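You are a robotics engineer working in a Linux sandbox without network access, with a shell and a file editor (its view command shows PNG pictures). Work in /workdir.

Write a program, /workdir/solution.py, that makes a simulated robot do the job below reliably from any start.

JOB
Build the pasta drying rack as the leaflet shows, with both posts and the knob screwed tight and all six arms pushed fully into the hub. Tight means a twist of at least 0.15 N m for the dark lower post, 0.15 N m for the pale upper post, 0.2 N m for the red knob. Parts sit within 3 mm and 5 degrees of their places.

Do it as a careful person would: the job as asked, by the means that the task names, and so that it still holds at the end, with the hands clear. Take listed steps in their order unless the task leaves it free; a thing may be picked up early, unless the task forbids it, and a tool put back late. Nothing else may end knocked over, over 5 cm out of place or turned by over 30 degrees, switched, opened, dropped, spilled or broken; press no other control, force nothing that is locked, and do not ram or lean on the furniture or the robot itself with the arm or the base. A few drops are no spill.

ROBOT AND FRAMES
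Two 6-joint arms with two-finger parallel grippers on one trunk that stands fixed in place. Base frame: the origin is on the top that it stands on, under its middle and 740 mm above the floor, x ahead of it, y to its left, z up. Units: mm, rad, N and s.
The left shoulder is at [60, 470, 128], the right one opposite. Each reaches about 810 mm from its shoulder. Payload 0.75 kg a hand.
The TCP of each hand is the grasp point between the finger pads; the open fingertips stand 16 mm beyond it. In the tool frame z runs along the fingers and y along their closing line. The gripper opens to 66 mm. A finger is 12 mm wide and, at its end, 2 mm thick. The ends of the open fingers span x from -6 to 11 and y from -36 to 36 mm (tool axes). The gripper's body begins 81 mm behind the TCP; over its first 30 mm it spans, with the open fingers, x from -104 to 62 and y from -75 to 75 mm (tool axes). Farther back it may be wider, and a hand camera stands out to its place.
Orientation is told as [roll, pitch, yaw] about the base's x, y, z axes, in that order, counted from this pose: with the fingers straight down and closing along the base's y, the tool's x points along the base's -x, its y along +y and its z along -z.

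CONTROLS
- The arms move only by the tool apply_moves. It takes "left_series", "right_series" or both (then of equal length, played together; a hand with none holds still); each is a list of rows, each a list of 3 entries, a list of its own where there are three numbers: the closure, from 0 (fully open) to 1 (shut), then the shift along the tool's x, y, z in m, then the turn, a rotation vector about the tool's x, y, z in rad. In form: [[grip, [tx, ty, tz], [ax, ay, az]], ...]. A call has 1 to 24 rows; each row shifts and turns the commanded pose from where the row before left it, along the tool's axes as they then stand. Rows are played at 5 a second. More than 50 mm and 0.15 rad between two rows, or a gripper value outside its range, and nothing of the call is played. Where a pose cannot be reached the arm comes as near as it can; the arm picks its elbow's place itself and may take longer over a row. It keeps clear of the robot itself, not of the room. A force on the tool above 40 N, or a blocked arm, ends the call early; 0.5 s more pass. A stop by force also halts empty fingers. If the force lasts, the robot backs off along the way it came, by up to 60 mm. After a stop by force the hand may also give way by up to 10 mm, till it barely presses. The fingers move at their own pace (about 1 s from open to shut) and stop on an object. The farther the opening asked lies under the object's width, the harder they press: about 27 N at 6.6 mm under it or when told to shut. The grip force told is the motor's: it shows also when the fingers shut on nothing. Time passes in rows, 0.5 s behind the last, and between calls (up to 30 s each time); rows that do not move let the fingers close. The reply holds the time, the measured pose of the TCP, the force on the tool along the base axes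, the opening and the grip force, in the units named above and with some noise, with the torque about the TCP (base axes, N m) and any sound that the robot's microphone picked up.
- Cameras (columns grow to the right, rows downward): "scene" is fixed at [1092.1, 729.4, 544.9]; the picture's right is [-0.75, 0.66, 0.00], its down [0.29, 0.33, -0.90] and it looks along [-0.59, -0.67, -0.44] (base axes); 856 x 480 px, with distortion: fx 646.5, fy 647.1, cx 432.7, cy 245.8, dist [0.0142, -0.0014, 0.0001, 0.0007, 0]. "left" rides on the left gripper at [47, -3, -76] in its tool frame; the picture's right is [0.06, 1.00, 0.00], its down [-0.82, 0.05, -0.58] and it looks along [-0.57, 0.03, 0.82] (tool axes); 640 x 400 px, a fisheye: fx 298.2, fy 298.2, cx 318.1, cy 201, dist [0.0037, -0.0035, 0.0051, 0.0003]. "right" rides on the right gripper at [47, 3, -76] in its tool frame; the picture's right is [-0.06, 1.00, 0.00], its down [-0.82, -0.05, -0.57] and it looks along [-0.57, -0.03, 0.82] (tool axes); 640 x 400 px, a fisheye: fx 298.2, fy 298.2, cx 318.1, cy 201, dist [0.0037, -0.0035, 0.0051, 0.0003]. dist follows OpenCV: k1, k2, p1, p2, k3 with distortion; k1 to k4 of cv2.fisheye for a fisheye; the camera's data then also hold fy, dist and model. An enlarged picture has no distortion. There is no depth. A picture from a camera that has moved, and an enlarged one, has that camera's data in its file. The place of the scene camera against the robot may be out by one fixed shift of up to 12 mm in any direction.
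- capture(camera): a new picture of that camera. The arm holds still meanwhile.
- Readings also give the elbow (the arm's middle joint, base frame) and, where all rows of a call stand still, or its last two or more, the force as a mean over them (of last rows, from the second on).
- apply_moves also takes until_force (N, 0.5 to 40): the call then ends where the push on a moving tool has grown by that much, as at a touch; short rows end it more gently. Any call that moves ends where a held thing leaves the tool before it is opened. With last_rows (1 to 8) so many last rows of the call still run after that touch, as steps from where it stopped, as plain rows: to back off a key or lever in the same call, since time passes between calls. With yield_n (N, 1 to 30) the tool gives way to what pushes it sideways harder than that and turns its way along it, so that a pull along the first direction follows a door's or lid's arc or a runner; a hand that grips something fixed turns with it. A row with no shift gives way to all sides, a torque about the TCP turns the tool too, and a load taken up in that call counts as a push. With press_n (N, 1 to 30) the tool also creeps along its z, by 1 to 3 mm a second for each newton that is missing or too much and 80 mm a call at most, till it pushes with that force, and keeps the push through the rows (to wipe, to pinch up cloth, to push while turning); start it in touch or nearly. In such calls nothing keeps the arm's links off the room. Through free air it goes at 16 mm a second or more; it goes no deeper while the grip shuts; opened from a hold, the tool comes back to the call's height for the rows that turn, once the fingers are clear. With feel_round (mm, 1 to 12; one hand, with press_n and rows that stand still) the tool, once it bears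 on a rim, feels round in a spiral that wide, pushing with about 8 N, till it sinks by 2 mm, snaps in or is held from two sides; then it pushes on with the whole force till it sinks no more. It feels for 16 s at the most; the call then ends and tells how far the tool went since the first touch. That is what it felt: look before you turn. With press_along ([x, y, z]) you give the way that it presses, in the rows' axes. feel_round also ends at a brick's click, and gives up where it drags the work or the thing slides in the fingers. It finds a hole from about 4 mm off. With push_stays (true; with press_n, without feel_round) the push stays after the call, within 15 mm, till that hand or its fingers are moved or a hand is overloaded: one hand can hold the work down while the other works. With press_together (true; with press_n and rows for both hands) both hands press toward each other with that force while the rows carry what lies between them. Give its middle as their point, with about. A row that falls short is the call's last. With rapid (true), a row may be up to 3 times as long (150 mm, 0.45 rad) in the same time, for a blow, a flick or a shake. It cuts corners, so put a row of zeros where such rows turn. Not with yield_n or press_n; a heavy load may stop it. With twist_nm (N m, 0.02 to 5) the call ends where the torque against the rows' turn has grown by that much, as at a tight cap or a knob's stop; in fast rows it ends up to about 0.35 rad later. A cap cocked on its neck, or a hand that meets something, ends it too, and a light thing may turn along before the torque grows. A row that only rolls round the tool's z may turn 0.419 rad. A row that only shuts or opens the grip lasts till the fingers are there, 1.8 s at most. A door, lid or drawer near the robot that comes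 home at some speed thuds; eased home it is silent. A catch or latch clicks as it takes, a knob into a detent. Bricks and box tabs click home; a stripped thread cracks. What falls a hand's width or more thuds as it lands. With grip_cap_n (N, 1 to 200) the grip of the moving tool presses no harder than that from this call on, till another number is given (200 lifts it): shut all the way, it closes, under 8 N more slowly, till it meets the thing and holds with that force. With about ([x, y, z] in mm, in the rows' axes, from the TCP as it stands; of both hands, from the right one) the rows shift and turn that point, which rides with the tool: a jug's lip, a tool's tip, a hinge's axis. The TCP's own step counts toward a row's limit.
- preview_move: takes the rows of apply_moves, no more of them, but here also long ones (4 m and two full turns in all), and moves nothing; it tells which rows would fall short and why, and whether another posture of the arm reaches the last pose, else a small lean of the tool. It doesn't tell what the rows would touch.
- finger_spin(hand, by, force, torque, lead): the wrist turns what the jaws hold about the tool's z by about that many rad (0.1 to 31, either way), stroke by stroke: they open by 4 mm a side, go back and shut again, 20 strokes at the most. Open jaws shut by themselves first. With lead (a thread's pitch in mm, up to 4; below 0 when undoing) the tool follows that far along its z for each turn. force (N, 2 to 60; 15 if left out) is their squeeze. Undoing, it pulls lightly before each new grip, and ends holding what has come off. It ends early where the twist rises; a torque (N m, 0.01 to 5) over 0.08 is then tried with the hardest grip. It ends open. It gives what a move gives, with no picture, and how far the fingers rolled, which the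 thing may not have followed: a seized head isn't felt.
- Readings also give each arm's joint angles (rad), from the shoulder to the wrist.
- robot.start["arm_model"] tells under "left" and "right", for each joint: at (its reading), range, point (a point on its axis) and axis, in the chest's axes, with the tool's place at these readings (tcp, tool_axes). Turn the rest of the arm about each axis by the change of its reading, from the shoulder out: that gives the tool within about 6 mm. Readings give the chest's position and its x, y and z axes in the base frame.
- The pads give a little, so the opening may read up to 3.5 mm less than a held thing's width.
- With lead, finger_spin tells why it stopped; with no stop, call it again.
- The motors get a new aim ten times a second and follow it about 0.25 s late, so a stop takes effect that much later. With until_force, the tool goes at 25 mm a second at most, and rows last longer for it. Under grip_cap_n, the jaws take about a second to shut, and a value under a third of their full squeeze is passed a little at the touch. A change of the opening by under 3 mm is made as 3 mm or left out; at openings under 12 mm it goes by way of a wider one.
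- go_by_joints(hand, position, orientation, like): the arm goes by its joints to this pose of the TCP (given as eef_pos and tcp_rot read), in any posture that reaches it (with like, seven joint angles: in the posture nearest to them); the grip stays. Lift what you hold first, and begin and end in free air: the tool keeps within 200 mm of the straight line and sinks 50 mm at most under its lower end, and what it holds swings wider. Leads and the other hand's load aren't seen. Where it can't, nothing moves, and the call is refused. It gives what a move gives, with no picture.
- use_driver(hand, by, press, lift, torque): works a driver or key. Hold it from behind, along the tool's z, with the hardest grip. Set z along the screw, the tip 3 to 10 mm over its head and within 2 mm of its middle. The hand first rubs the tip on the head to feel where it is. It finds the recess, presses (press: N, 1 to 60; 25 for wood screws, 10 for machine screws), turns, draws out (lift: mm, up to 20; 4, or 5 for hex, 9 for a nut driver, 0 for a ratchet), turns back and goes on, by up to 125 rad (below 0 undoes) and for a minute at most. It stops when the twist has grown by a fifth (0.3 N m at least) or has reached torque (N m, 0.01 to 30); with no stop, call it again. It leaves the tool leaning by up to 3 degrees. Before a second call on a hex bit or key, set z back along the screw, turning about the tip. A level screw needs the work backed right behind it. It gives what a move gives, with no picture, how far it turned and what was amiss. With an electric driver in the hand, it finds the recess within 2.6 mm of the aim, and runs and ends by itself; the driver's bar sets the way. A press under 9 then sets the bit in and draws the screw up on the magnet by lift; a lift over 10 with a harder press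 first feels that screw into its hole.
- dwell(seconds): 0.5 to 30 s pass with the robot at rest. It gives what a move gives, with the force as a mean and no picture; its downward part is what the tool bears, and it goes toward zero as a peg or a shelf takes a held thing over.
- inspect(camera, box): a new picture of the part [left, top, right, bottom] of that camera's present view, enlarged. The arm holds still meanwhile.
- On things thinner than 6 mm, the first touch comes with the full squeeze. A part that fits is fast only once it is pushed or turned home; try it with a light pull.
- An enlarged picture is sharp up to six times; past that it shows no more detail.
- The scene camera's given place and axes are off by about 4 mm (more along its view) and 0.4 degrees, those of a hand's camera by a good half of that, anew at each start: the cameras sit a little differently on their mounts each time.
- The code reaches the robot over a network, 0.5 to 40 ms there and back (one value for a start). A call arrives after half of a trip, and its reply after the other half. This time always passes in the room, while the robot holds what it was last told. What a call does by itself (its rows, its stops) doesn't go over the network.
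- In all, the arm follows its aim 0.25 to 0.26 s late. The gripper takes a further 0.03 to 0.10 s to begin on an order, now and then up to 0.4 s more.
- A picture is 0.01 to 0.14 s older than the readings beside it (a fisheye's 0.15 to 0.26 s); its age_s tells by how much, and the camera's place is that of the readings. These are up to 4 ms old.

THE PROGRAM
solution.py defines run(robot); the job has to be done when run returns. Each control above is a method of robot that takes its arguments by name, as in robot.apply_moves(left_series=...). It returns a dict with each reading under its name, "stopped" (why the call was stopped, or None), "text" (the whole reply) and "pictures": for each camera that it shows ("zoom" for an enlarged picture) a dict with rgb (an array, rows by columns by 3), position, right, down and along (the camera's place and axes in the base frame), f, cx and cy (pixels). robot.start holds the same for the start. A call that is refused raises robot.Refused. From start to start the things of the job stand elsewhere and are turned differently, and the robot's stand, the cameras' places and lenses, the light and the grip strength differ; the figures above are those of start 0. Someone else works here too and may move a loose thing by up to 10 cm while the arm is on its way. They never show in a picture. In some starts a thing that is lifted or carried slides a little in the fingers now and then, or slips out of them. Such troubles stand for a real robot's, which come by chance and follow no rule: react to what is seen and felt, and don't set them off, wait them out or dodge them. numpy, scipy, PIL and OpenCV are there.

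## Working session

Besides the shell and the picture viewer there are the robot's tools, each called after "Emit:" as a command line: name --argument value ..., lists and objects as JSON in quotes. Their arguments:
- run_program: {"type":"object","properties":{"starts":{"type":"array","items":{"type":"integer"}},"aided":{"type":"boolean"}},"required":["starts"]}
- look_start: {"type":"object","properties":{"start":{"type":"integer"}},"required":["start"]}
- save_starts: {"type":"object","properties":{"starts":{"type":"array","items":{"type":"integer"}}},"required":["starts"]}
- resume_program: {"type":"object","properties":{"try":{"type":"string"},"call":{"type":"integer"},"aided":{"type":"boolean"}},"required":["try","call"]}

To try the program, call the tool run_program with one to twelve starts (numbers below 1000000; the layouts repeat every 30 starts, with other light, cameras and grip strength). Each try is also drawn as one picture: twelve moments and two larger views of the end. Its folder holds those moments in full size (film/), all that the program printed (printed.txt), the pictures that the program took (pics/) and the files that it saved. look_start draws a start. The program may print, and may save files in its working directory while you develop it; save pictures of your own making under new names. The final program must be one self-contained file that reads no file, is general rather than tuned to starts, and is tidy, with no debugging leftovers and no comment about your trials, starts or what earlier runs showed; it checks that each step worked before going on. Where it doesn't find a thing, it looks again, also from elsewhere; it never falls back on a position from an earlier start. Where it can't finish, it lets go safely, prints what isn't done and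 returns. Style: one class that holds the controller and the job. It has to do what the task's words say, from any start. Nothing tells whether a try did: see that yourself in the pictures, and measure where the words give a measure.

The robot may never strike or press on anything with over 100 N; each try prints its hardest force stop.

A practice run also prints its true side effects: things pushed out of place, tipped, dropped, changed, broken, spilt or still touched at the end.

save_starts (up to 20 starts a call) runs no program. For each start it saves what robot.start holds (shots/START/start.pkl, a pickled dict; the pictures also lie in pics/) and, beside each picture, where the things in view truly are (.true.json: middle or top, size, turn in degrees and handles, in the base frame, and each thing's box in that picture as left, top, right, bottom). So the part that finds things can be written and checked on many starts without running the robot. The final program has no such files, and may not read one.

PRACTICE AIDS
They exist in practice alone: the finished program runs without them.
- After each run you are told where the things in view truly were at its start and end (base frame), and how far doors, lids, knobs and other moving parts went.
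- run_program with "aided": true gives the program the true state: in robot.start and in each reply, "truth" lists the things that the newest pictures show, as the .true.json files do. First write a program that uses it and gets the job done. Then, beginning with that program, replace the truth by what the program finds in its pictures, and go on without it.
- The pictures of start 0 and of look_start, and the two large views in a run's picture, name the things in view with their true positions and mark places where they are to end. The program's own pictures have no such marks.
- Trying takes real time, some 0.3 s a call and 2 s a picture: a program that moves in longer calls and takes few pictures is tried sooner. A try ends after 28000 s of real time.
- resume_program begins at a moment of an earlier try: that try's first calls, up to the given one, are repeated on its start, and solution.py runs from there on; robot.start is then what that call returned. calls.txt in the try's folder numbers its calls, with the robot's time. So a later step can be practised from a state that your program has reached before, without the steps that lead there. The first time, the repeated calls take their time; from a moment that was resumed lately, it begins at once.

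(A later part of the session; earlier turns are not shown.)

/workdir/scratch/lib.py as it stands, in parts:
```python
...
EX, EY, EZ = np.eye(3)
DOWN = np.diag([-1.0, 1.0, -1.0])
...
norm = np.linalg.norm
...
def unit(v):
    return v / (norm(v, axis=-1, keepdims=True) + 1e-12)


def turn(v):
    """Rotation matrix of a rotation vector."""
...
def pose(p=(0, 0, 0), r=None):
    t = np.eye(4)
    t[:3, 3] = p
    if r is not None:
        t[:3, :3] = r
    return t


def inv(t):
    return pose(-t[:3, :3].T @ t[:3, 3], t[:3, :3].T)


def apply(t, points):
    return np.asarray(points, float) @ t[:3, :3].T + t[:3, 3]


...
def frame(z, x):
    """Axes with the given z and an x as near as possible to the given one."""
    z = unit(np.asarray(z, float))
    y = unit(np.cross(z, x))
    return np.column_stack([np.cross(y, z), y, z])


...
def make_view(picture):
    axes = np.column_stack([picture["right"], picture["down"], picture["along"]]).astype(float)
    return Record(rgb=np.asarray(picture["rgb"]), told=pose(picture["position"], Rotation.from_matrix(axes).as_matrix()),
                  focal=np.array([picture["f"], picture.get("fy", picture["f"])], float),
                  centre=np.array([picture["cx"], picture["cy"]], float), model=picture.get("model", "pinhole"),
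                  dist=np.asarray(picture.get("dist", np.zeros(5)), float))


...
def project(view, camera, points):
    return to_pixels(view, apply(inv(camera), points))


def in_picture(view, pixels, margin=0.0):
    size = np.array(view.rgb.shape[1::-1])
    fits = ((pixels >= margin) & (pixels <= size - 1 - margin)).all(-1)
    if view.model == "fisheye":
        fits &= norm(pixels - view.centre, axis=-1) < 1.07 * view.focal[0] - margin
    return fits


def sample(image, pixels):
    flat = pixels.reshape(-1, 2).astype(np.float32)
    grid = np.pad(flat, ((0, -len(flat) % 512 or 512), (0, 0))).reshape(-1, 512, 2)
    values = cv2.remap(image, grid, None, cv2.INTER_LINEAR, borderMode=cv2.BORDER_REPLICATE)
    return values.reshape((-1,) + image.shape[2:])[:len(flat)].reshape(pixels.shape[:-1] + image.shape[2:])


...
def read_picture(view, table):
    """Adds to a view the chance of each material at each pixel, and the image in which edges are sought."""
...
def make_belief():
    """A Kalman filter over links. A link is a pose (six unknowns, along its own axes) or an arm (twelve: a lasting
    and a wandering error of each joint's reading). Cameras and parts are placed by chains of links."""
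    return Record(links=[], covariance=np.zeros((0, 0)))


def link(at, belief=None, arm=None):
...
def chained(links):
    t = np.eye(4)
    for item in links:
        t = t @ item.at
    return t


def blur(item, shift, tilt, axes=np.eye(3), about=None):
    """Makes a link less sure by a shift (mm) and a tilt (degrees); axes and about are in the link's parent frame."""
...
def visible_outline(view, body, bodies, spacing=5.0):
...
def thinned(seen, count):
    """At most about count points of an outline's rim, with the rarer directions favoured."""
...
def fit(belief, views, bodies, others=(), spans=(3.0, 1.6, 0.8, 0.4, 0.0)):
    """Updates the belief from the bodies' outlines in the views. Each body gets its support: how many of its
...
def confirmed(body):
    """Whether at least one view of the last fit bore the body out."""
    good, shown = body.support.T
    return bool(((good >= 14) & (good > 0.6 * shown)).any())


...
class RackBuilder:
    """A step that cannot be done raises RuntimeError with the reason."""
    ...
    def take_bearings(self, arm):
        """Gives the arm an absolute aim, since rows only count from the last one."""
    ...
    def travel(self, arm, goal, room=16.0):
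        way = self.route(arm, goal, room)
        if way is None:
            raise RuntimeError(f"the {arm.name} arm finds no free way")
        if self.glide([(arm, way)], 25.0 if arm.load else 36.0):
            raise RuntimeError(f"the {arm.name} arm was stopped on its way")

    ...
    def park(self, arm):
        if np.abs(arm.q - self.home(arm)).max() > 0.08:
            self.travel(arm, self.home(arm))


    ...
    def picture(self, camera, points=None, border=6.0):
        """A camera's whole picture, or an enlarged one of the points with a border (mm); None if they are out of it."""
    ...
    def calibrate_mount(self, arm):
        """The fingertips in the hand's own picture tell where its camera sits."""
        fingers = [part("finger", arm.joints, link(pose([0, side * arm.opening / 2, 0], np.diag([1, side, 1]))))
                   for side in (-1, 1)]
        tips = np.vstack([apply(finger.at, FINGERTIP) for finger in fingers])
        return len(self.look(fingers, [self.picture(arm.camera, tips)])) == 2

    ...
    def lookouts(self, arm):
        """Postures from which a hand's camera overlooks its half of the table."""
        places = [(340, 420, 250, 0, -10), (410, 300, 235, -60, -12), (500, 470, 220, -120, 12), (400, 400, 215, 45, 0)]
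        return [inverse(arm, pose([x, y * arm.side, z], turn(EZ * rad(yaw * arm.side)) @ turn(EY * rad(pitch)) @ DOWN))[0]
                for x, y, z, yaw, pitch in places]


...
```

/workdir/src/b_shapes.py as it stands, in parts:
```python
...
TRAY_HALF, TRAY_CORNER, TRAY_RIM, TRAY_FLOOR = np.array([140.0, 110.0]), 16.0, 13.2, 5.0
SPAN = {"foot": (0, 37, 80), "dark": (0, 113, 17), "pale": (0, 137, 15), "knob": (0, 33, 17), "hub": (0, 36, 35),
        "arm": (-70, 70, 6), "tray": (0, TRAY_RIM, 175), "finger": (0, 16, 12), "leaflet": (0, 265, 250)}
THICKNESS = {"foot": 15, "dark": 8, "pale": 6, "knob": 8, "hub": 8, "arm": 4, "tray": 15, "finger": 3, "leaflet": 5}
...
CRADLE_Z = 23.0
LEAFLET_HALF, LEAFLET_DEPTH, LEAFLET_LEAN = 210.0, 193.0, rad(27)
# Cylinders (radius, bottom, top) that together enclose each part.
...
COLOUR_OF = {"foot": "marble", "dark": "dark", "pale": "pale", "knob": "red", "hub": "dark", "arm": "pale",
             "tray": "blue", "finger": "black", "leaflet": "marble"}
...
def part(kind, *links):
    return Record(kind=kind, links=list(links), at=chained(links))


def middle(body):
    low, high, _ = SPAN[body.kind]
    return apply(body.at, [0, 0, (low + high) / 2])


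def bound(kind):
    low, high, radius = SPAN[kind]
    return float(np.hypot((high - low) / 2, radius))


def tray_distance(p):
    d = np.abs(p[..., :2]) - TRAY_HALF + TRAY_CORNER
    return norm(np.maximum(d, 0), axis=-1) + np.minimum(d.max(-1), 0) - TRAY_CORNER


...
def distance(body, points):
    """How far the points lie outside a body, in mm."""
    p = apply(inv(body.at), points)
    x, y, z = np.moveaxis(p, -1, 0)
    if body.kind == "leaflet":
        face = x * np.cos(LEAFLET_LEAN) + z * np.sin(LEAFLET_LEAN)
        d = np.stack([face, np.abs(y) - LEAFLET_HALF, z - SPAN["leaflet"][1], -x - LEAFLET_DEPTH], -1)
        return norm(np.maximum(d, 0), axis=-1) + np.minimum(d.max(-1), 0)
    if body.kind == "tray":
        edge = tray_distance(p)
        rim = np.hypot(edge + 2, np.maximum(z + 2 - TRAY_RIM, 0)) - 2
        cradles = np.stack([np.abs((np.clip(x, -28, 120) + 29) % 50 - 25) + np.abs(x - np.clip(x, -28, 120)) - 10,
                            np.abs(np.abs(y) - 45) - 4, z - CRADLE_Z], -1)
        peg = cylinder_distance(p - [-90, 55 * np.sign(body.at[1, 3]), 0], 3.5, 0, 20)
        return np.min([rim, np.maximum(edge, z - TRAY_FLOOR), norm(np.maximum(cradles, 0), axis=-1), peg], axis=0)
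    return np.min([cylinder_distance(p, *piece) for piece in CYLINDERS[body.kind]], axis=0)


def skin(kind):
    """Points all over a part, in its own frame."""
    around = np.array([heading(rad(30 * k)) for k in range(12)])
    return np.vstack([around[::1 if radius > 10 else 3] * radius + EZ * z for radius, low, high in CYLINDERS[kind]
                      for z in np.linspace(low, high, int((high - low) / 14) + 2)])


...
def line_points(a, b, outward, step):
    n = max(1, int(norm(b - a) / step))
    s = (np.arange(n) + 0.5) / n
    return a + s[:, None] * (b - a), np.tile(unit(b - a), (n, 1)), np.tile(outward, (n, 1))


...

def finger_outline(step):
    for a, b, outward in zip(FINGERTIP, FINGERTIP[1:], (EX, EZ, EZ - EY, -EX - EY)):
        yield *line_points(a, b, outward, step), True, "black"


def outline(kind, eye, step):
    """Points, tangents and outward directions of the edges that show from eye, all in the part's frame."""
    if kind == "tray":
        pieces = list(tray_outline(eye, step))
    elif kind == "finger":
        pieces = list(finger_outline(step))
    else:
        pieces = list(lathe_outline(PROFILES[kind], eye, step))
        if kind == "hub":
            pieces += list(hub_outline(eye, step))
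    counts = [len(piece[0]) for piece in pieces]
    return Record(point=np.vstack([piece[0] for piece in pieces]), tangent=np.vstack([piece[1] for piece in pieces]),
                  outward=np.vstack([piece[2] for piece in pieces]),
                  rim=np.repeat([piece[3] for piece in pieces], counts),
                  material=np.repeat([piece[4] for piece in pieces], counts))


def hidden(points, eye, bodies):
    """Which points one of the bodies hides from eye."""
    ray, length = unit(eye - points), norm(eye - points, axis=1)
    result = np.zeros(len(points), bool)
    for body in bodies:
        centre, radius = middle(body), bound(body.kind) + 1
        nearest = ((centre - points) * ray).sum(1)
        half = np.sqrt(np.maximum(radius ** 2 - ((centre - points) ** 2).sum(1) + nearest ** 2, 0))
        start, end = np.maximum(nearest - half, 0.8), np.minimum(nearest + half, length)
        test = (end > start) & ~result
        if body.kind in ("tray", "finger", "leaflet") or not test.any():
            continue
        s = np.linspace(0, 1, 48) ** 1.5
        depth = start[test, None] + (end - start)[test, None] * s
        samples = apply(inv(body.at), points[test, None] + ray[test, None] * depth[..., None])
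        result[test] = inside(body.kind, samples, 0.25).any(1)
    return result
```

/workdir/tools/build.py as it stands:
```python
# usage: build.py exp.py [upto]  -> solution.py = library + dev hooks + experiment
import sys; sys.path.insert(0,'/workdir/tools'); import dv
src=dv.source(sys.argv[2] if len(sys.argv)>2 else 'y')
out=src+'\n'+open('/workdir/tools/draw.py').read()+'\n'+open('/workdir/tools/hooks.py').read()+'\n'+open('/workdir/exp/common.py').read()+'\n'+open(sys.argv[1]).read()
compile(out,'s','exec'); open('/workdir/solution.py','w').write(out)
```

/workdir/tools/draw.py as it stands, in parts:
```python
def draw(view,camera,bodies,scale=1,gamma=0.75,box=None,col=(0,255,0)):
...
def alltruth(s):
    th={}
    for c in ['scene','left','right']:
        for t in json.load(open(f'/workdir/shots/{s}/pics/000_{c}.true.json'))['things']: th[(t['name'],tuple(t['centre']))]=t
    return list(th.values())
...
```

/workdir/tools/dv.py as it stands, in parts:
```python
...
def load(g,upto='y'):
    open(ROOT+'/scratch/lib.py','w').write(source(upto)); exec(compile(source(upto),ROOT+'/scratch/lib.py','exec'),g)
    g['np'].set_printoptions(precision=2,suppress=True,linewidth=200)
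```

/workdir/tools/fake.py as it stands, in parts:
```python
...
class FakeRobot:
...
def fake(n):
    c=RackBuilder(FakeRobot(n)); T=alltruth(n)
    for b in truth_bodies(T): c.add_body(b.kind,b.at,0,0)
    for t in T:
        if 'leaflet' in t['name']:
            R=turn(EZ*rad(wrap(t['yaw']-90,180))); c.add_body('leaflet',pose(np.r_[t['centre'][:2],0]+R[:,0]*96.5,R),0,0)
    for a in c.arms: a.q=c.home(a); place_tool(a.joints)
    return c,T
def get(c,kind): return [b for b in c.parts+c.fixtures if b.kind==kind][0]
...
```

View /workdir/scratch/m.png

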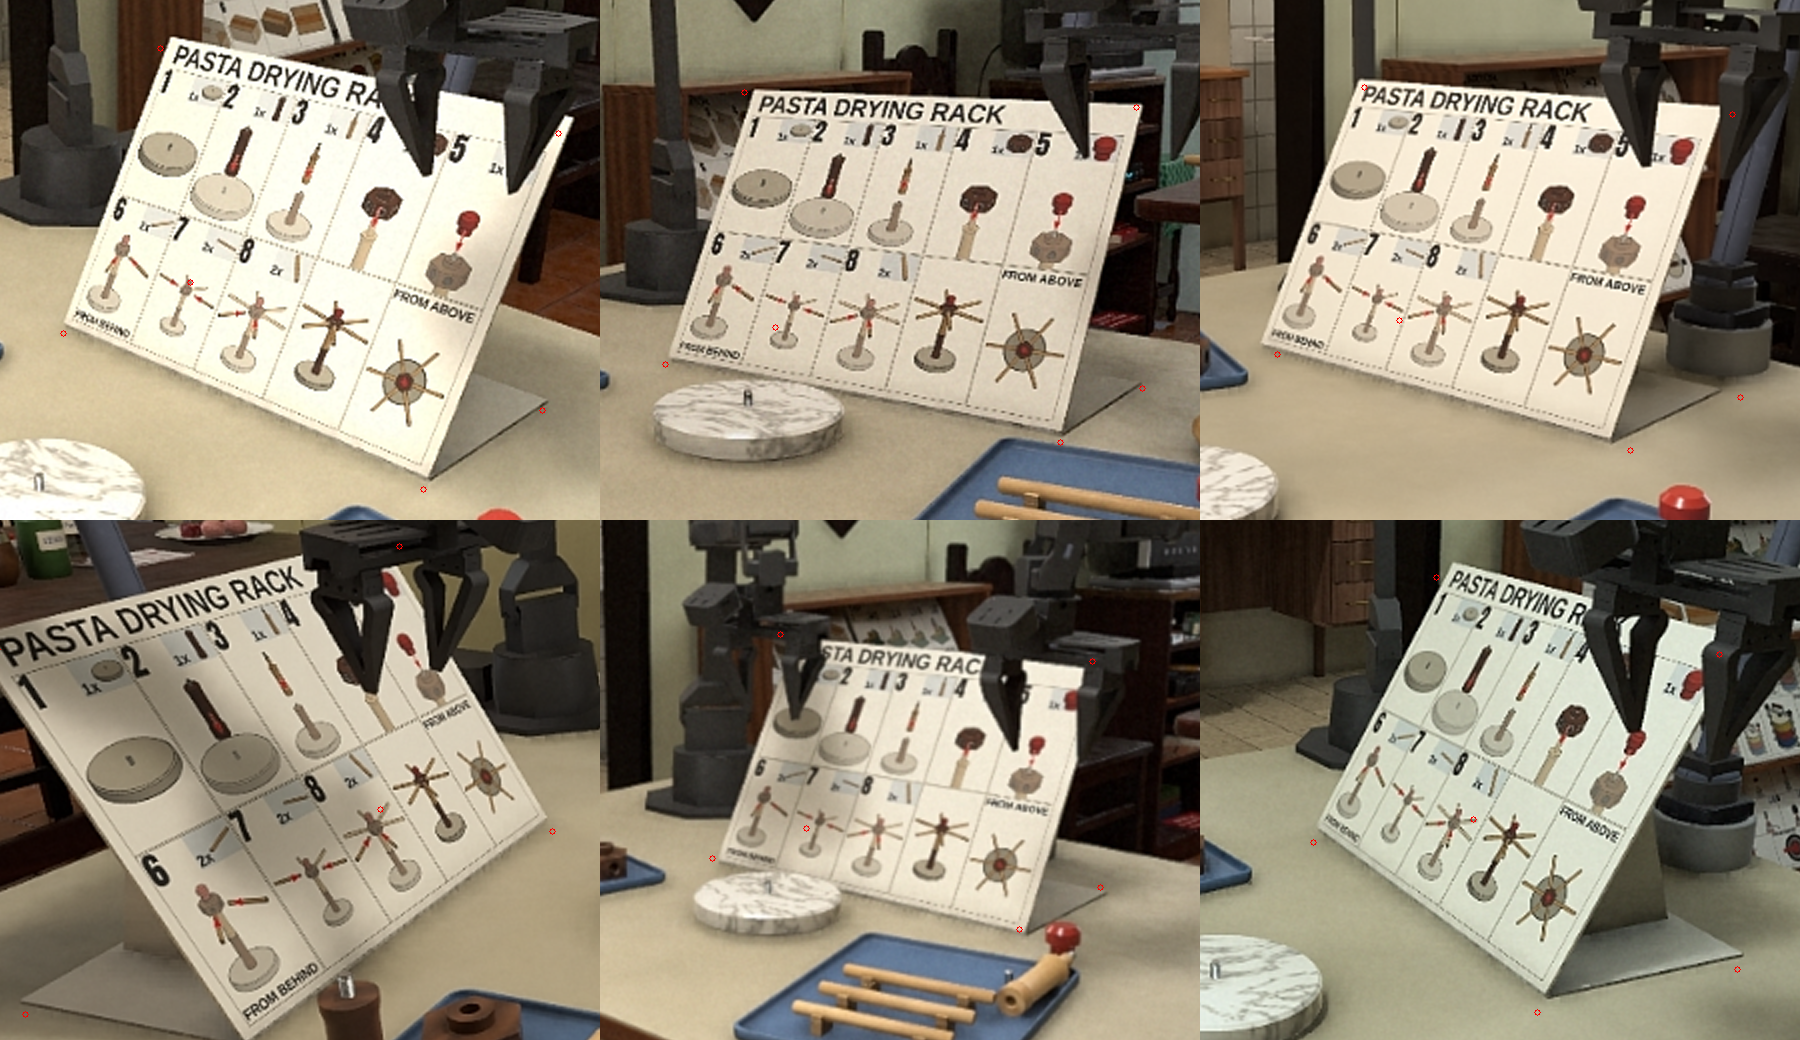

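```bash
cd /workdir; python3 - <<'E'
s=open('src/b_shapes.py').read()
s=s.replace('LEAFLET_HALF, LEAFLET_DEPTH, LEAFLET_LEAN = 210.0, 193.0, rad(27)','''LEAFLET_HALF, LEAFLET_DEPTH, LEAFLET_LENGTH, LEAFLET_EDGE = 210.0, 193.0, 297.0, np.array([0, 0, 4.0])
LEAFLET_UP, LEAFLET_OUT = np.array([-np.sin(0.5), 0, np.cos(0.5)]), np.array([np.cos(0.5), 0, np.sin(0.5)])''')
s=s.replace('''        face = x * np.cos(LEAFLET_LEAN) + z * np.sin(LEAFLET_LEAN)
        d = np.stack([face, np.abs(y) - LEAFLET_HALF, z - SPAN["leaflet"][1], -x - LEAFLET_DEPTH], -1)
''','''        d = np.stack([(p - LEAFLET_EDGE) @ LEAFLET_OUT, np.abs(y) - LEAFLET_HALF, z - SPAN["leaflet"][1],
                      -x - LEAFLET_DEPTH], -1)
''')
s=s.replace('''def finger_outline(step):''','''def leaflet_outline(step):
    corners = [LEAFLET_EDGE + EY * LEAFLET_HALF * side + LEAFLET_UP * LEAFLET_LENGTH * top
               for side, top in ((-1, 0), (1, 0), (1, 1), (-1, 1))]
    for k, outward in enumerate((-LEAFLET_UP, EY, LEAFLET_UP, -EY)):
        yield *line_points(corners[k], corners[(k + 1) % 4], outward, step), True, "marble"


def finger_outline(step):''')
s=s.replace('''    elif kind == "finger":
        pieces = list(finger_outline(step))
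''','''    elif kind == "leaflet":
        pieces = list(leaflet_outline(step))
    elif kind == "finger":
        pieces = list(finger_outline(step))
''')
s=s.replace('''    for body in bodies:
        centre, radius = middle(body), bound(body.kind) + 1
''','''    for body in bodies:
        if body.kind == "leaflet":
            far, near = (apply(inv(body.at), p) - LEAFLET_EDGE for p in (points, eye))
            crossing = far + (near - far) * ((far @ LEAFLET_OUT) / ((far - near) @ LEAFLET_OUT))[:, None]
            result |= ((far @ LEAFLET_OUT * np.sign(near @ LEAFLET_OUT) < -2) & (np.abs(crossing[:, 1]) < LEAFLET_HALF)
                       & (crossing @ LEAFLET_UP < LEAFLET_LENGTH))
            continue
        centre, radius = middle(body), bound(body.kind) + 1
''')
s=s.replace('if body.kind in ("tray", "finger", "leaflet") or not test.any():','if body.kind in ("tray", "finger") or not test.any():')
open('src/b_shapes.py','w').write(s)
E
cat > src/g_find.py <<'E'

# ---------------------------------------------------------------- finding things on the table

# The stretch of the table (x from, x to, y to either side) in which each kind is sought.
GROUNDS = {"foot": (330, 680, 280), "tray": (400, 640, 480), "leaflet": (220, 380, 240)}
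TABLE = (170, 730, 630)


def resting_poses(kind):
    """The poses in which a thing can rest on the table, with its middle over the origin."""
    low, high, _ = SPAN[kind]
    if kind in ("tray", "leaflet"):
        return [pose(r=turn(EZ * rad(a))) for a in (range(-42, 43, 6) if kind == "tray" else range(-20, 21, 4))]
    spins = [turn(EZ * rad(a)) for a in (range(0, 60, 15) if kind == "hub" else [0])]
    poses = [pose(r=r) for r in spins if kind != "arm"]
    if kind in ("knob", "hub"):
        poses += [pose(EZ * high, r @ DOWN) for r in spins]
    if kind != "foot":
        height, step = {"dark": (16.5, 12), "pale": (14.2, 10), "knob": (17, 30), "hub": (30, 20), "arm": (6, 6)}[kind]
        for way in (heading(rad(a)) for a in range(0, 180 if kind == "arm" else 360, step)):
            poses.append(pose(EZ * height - way * (low + high) / 2, frame(way, EZ)))
    return poses


def floor_under(bodies, point):
    return max([TRAY_FLOOR for b in bodies if b.kind == "tray" and tray_distance(apply(inv(b.at), point)) < 0], default=0.0)


def allow_for_rest(body, shift):
    """Makes a newly found thing as unsure as its way of resting leaves it."""
    upright = abs(body.at[2, 2]) > 0.9
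    spin = 0 if upright and body.kind not in ("hub", "tray", "leaflet") else 5
    lift = 0.3 if upright else 5.0
    blur(body.links[-1], (shift, shift, lift), (lift, lift, spin), about=middle(body))


def unclaimed(view, kind, known):
    """The chance of a kind's colour at each pixel, but for where known things of that colour or the leaflet are."""
    chance, camera = view.chance[COLOUR_OF[kind]].copy(), chained(view.links)
    for body in known:
        if COLOUR_OF[body.kind] == COLOUR_OF[kind] or body.kind == "leaflet":
            edge = apply(body.at, outline(body.kind, apply(inv(body.at), camera[:3, 3]), 6.0).point)
            if (unit(edge - camera[:3, 3]) @ camera[:3, 2]).min() > 0.1:
                hull = cv2.convexHull(project(view, camera, edge).round().astype(np.int32))
                cv2.fillConvexPoly(chance, hull, 0.15)
    return chance


def sweep(view, kind, known):
    """Lays a kind's outline, in each resting pose, wherever a view shows its colour. Returns (score, pose) pairs."""
    camera, chance = chained(view.links), unclaimed(view, kind, known)
    start, end, side = GROUNDS.get(kind, TABLE)
    cell, step = 56.0, 0.8 * min(THICKNESS[kind], 10)
    shifts = np.mgrid[-cell / 2:cell / 2:step, -cell / 2:cell / 2:step, 0:1].reshape(3, -1).T
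    poses, found = resting_poses(kind), []
    for place in np.mgrid[start:end + cell / 2:cell, -side:side + cell / 2:cell, 0:1].reshape(3, -1).T:
        place = place + EZ * floor_under(known, place) * (kind not in GROUNDS)
        centres = project(view, camera, place + shifts + EZ * 15)
        tinted = sample(chance, centres) * in_picture(view, centres) > 0.5
        if unit(place - camera[:3, 3]) @ camera[:3, 2] < 0.4 or tinted.sum() * step ** 2 < 130:
            continue
        for at in (shifted(rest, place) for rest in poses):
            body = part(kind, link(at))
            seen = visible_outline(view, body, [body], 9.0)
            if seen is None or seen.share < 0.3:
                continue
            seen = thinned(seen, 40)
            world = apply(at, seen.point)
            pixel = project(view, camera, world)
            slopes = [(project(view, camera, world + 14 * e) - project(view, camera, world - 14 * e)) / 28 for e in (EX, EY)]
            at_shifts = pixel + np.tensordot(shifts[:, :2], np.array(slopes), 1)
            depth = seen.normal * max(0.6 * min(THICKNESS[kind], 10) * seen.scale, 1.5)
            gain = (sample(chance, at_shifts - depth) - sample(chance, at_shifts + depth)) * in_picture(view, at_shifts)
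            score = gain.sum(1) / max(len(pixel), 20)
            found.append((score.max(), shifted(at, shifts[score.argmax()])))
    return [pair for pair in found if pair[0] > 0.18]


def find(kind, views, known, tries=8):
    """The pose of a thing of this kind that the views show and that is not among the known ones, or None."""
    guesses = []
    for _, at in sorted((pair for view in views for pair in sweep(view, kind, known)), key=lambda pair: -pair[0]):
        fresh = all(norm(at[:3, 3] - old[:3, 3]) > 0.3 * bound(kind) or at[:3, 2] @ old[:3, 2] < 0.85 for old in guesses)
        if fresh and len(guesses) < tries:
            guesses.append(at)
    best = (0.0, None)
    for at in guesses:
        belief = make_belief()
        body = part(kind, link(at, belief))
        if kind not in GROUNDS:
            rest = floor_under(known, middle(body)) - apply(at, skin(kind))[:, 2].min()
            body.links[0].at = body.at = shifted(at, EZ * rest * (abs(at[2, 2]) > 0.9))
        allow_for_rest(body, 8.0)
        fit(belief, views, [body], known)
        good, shown = body.support.sum(0)
        free = all(distance(other, middle(body)) > 2 for other in known if other.kind != "tray" or kind == "tray")
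        if confirmed(body) and free and good / (shown + 10) > best[0]:
            best = (good / (shown + 10), body.at)
    return best[1]
E
cat > scratch/f1.py <<'E'
import sys,time; sys.path.insert(0,'/workdir/tools'); import dv; dv.load(globals()); exec(open('tools/draw.py').read()); exec(open('tools/fake.py').read())
ims=[]
KEY={'foot':'foot','tray':'tray','leaflet':'leaflet','dark':'dark','hub':'hub','pale':'pale','knob':'knob','arm':'wooden'}
for n in map(int,sys.argv[1:]):
    c=RackBuilder(FakeRobot(n)); T=alltruth(n); v=make_view(c.robot.start['pictures']['scene']); v.links=c.scene.links; read_picture(v,c.scene.table)
    known=[]; out=[]
    for kind in ('leaflet','foot','tray','tray','dark','hub','knob','pale'):
        t=time.time(); at=find(kind,[v],known)
        if at is None: out.append(kind+' NONE'); continue
        b=part(kind,link(at)); known.append(b); m=middle(b) if kind!='leaflet' else apply(at,[-96.5,0,0])
        e=min([norm((m-x['centre'])[:2]) for x in T if KEY[kind] in x['name']],default=-1); out.append('%s %.0f z%.1f %.1fs'%(kind,e,at[2,2],time.time()-t))
        if kind=='tray': known+=[part('arm',link(at@pose([x,0,23],frame(EY,EZ)))) for x in (-4,46,96)]
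    print(n,' | '.join(out)); ims.append(draw(v,v.told,known))
cv2.imwrite('scratch/m.png',np.vstack([np.hstack(ims[i:i+2]) for i in range(0,min(len(ims)-1,6),2)]))
E
(python3 scratch/f1.py 10 11 12 13 14 15 16 17 18 19 > scratch/o2.txt &) ; python3 scratch/f1.py 0 1 2 3 4 5 6 7 8 9; sleep 8; cat scratch/o2.txt
```

```text
0 leaflet 49 z1.0 1.4s | foot 4 z1.0 0.5s | tray 9 z1.0 2.0s | tray 597 z1.0 1.2s | dark 10 z1.0 1.8s | hub 8 z1.0 1.2s | knob 12 z1.0 0.3s | pale 11 z0.0 5.3s
1 leaflet 19 z1.0 0.9s | foot 7 z1.0 0.2s | tray 8 z1.0 1.5s | tray 14 z1.0 1.2s | dark 4 z1.0 4.7s | hub 5 z1.0 4.2s | knob 16 z-0.2 0.5s | pale 7 z-0.0 3.6s
2 leaflet 19 z1.0 0.8s | foot 9 z1.0 0.2s | tray 14 z1.0 1.0s | tray 10 z1.0 1.1s | dark 9 z1.0 1.7s | hub 10 z1.0 1.2s | knob 9 z1.0 0.3s | pale 9 z0.0 5.4s
3 leaflet 1 z1.0 0.8s | foot 8 z1.0 0.2s | tray 10 z1.0 1.0s | tray 21 z1.0 0.9s | dark 21 z1.0 2.1s | hub 16 z1.0 1.1s | knob 11 z1.0 0.4s | pale 9 z0.0 5.7s
4 leaflet 14 z1.0 1.2s | foot 13 z1.0 0.1s | tray 7 z1.0 0.9s | tray NONE | dark 37 z1.0 2.6s | hub 28 z1.0 1.8s | knob 12 z1.0 0.3s | pale 45 z0.1 4.5s
5 leaflet 57 z1.0 0.8s | foot 17 z1.0 0.1s | tray 14 z1.0 1.1s | tray 17 z1.0 0.8s | dark 227 z0.0 3.4s | hub 20 z1.0 2.9s | knob 18 z1.0 0.4s | pale 10 z0.0 4.5s
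6 leaflet 71 z1.0 0.6s | foot 12 z1.0 0.2s | tray 14 z1.0 1.1s | tray 12 z1.0 1.2s | dark 21 z1.0 2.2s | hub 15 z1.0 1.4s | knob 13 z1.0 0.3s | pale 10 z-0.0 3.6s
7 leaflet 125 z1.0 0.8s | foot 22 z1.0 0.4s | tray 17 z1.0 1.4s | tray 34 z1.0 1.2s | dark 189 z0.2 2.1s | hub 32 z1.0 1.4s | knob 17 z1.0 0.5s | pale 15 z1.0 4.5s
8 leaflet -1 z1.0 0.9s | foot 33 z1.0 0.3s | tray 27 z1.0 1.4s | tray 37 z1.0 1.1s | dark 30 z1.0 5.8s | hub 29 z1.0 4.3s | knob 40 z1.0 0.5s | pale 61 z-0.1 3.2s
9 leaflet -1 z1.0 0.9s | foot 11 z1.0 0.2s | tray 621 z1.0 1.3s | tray NONE | dark 24 z1.0 5.5s | hub 21 z1.0 3.7s | knob 11 z1.0 0.4s | pale 16 z0.0 5.6s
10 leaflet -1 z1.0 0.8s | foot 7 z1.0 0.2s | tray 7 z1.0 1.3s | tray 9 z1.0 1.8s | dark 389 z-0.0 3.0s | hub 9 z1.0 2.1s | knob 10 z1.0 0.4s | pale 9 z-0.0 4.6s
11 leaflet -1 z1.0 1.1s | foot 12 z1.0 0.3s | tray 627 z1.0 1.6s | tray 19 z1.0 0.9s | dark 13 z1.0 1.5s | hub 14 z1.0 1.0s | knob 11 z1.0 0.3s | pale 13 z0.0 5.0s
12 leaflet 45 z1.0 1.2s | foot 21 z1.0 0.4s | tray 16 z1.0 1.4s | tray 32 z1.0 1.2s | dark 16 z1.0 3.2s | hub 17 z1.0 2.6s | knob 31 z1.0 0.3s | pale 34 z0.0 2.4s
13 leaflet 45 z1.0 0.7s | foot 17 z1.0 0.2s | tray 17 z1.0 1.1s | tray 9 z1.0 1.9s | dark 12 z1.0 3.7s | hub 11 z1.0 2.6s | knob 20 z-1.0 0.3s | pale 23 z1.0 3.1s
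14 leaflet 16 z1.0 0.7s | foot 14 z1.0 0.2s | tray 12 z1.0 1.2s | tray NONE | dark 22 z1.0 2.6s | hub 17 z1.0 1.1s | knob 11 z1.0 0.3s | pale 14 z0.0 6.0s
15 leaflet 22 z1.0 0.8s | foot 27 z1.0 0.2s | tray 23 z1.0 0.9s | tray 36 z1.0 1.4s | dark 29 z1.0 4.4s | hub 29 z1.0 3.4s | knob 21 z1.0 0.3s | pale 16 z0.0 6.5s
16 leaflet 106 z1.0 1.6s | foot 16 z1.0 0.4s | tray 7 z1.0 1.2s | tray NONE | dark 12 z1.0 2.3s | hub 12 z1.0 1.8s | knob 46 z1.0 0.3s | pale 54 z1.0 4.2s
17 leaflet -1 z1.0 0.9s | foot 11 z1.0 0.2s | tray -1 z1.0 1.1s | tray -1 z1.0 1.0s | dark 4 z1.0 3.0s | hub 6 z1.0 2.9s | knob 13 z1.0 0.3s | pale 11 z0.0 3.4s
18 leaflet 47 z1.0 0.8s | foot 27 z1.0 0.2s | tray 20 z1.0 1.3s | tray NONE | dark 72 z1.0 3.1s | hub 58 z1.0 2.6s | knob 15 z1.0 0.3s | pale 17 z0.0 7.2s
19 leaflet 106 z1.0 1.7s | foot 21 z1.0 0.2s | tray 22 z1.0 1.5s | tray 632 z1.0 1.1s | dark 47 z1.0 4.1s | hub 34 z1.0 2.7s | knob 15 z1.0 0.4s | pale 13 z0.0 5.9s
```

```bash
cd /workdir; python3 scratch/f1.py 4 5 7 10 16 18 >/dev/null
```

```text
(no output)
```

View /workdir/scratch/m.png

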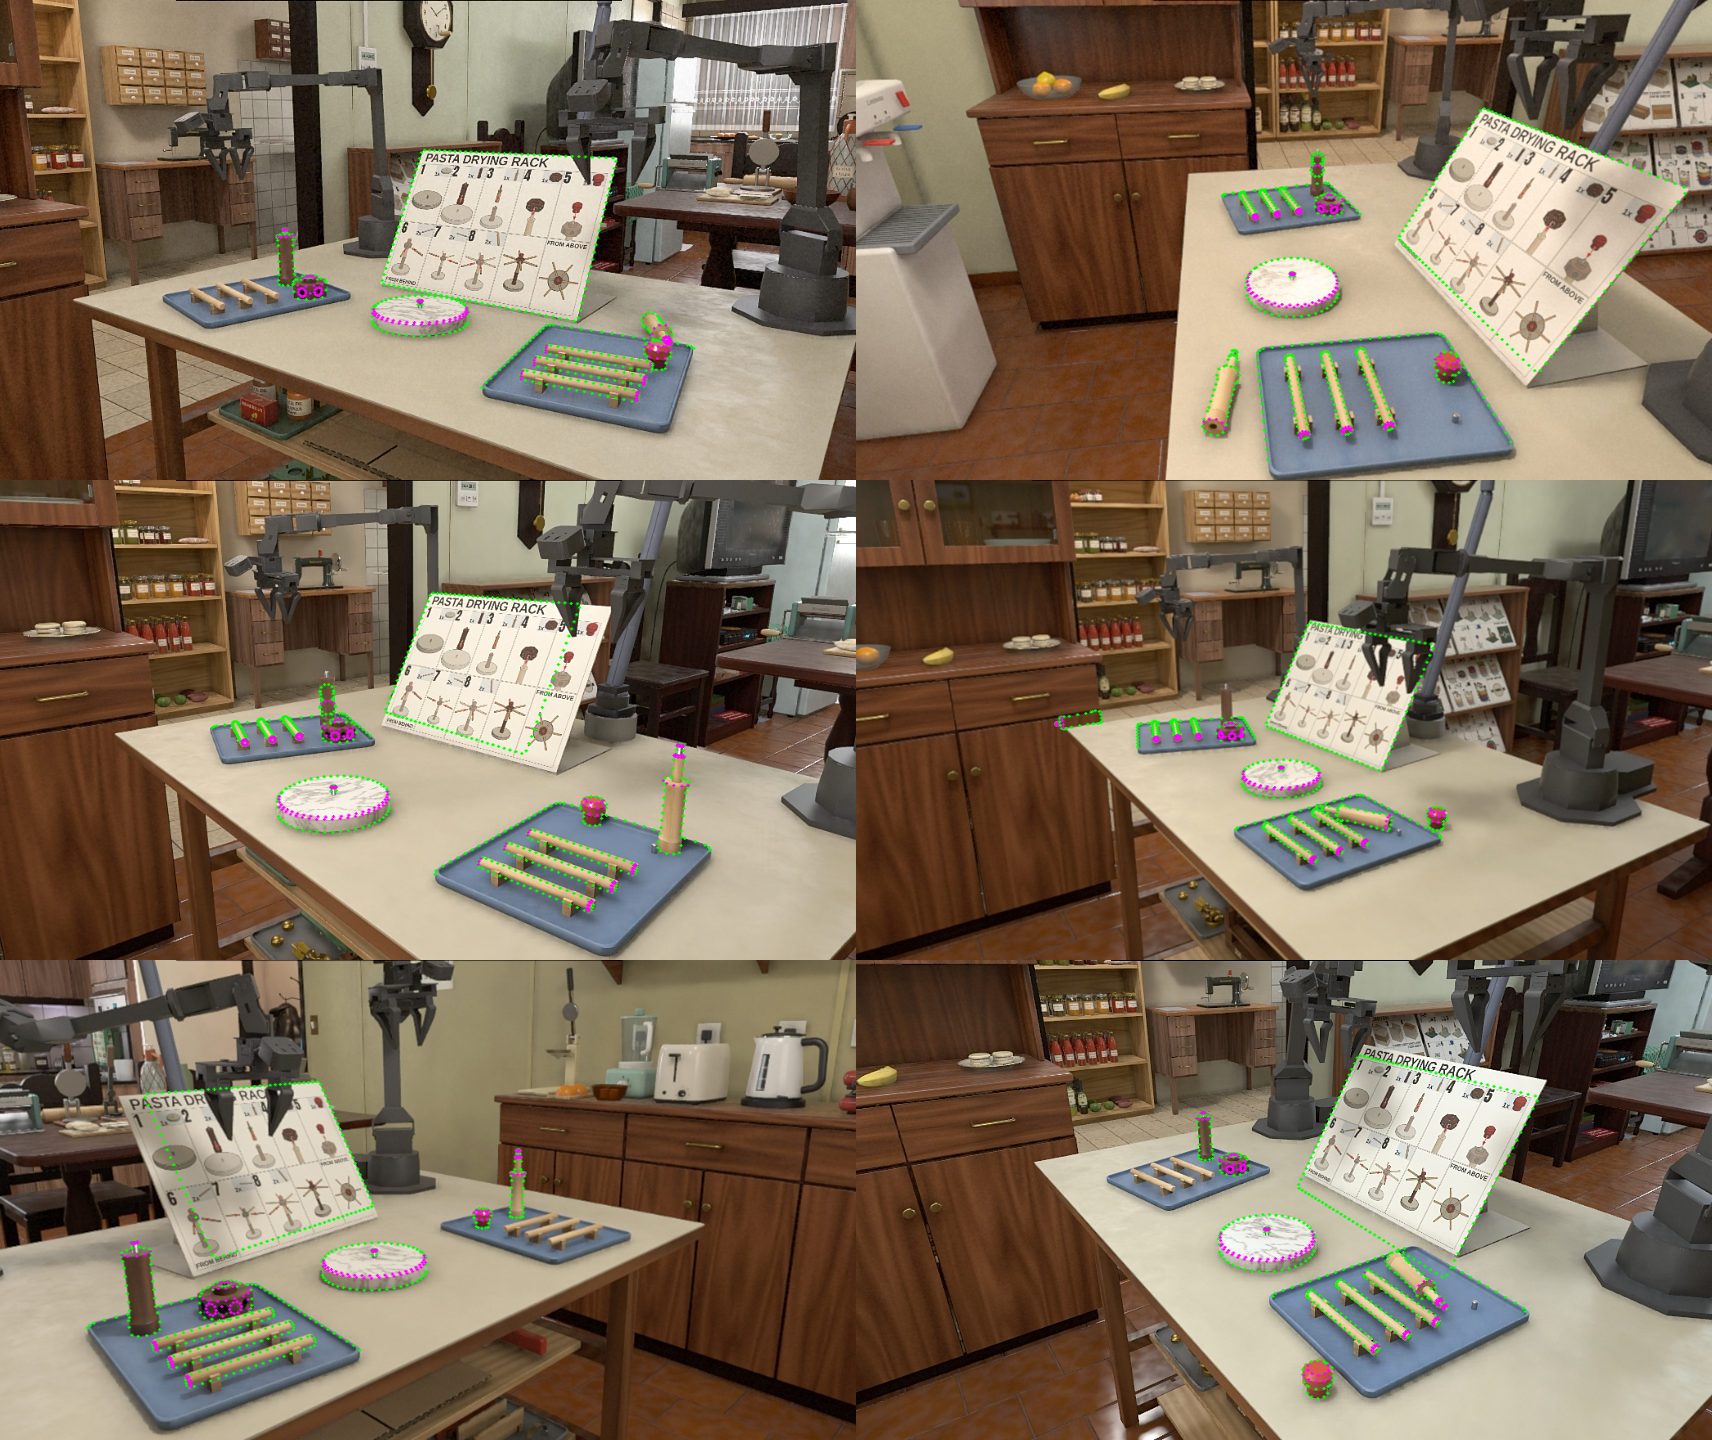

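```bash
cd /workdir; python3 - <<'E'
import pickle,numpy as np
P=np.array([[pickle.load(open(f'shots/{n}/start.pkl','rb'))[a+'_eef_pos'] for a in('left','right')] for n in range(20)]); print(P.min(0),P.max(0))
E
cat > exp/e11.py <<'E'
KEEP_PICS=True
def main(robot):
    c=RackBuilder(robot)
    for a in c.arms: c.take_bearings(a); c.calibrate_mount(a); c.park(a)
    c.picture(c.scene)
    for ys in ((130,480),(-170,170),(-480,-130)): c.picture(c.scene,np.array([[x,y,z] for x in(300,690) for y in ys for z in (0,110)],float))
    for a in c.arms:
        for q in c.lookouts(a): c.travel(a,q); c.picture(a.camera)
        c.park(a)
E
python3 tools/build.py exp/e11.py
```

```text
[[ 205.   164.5  220.2]
 [ 285.5 -665.8  205.1]] [[429.5 785.6 349.5]
 [399.5   2.9 273.1]]
```

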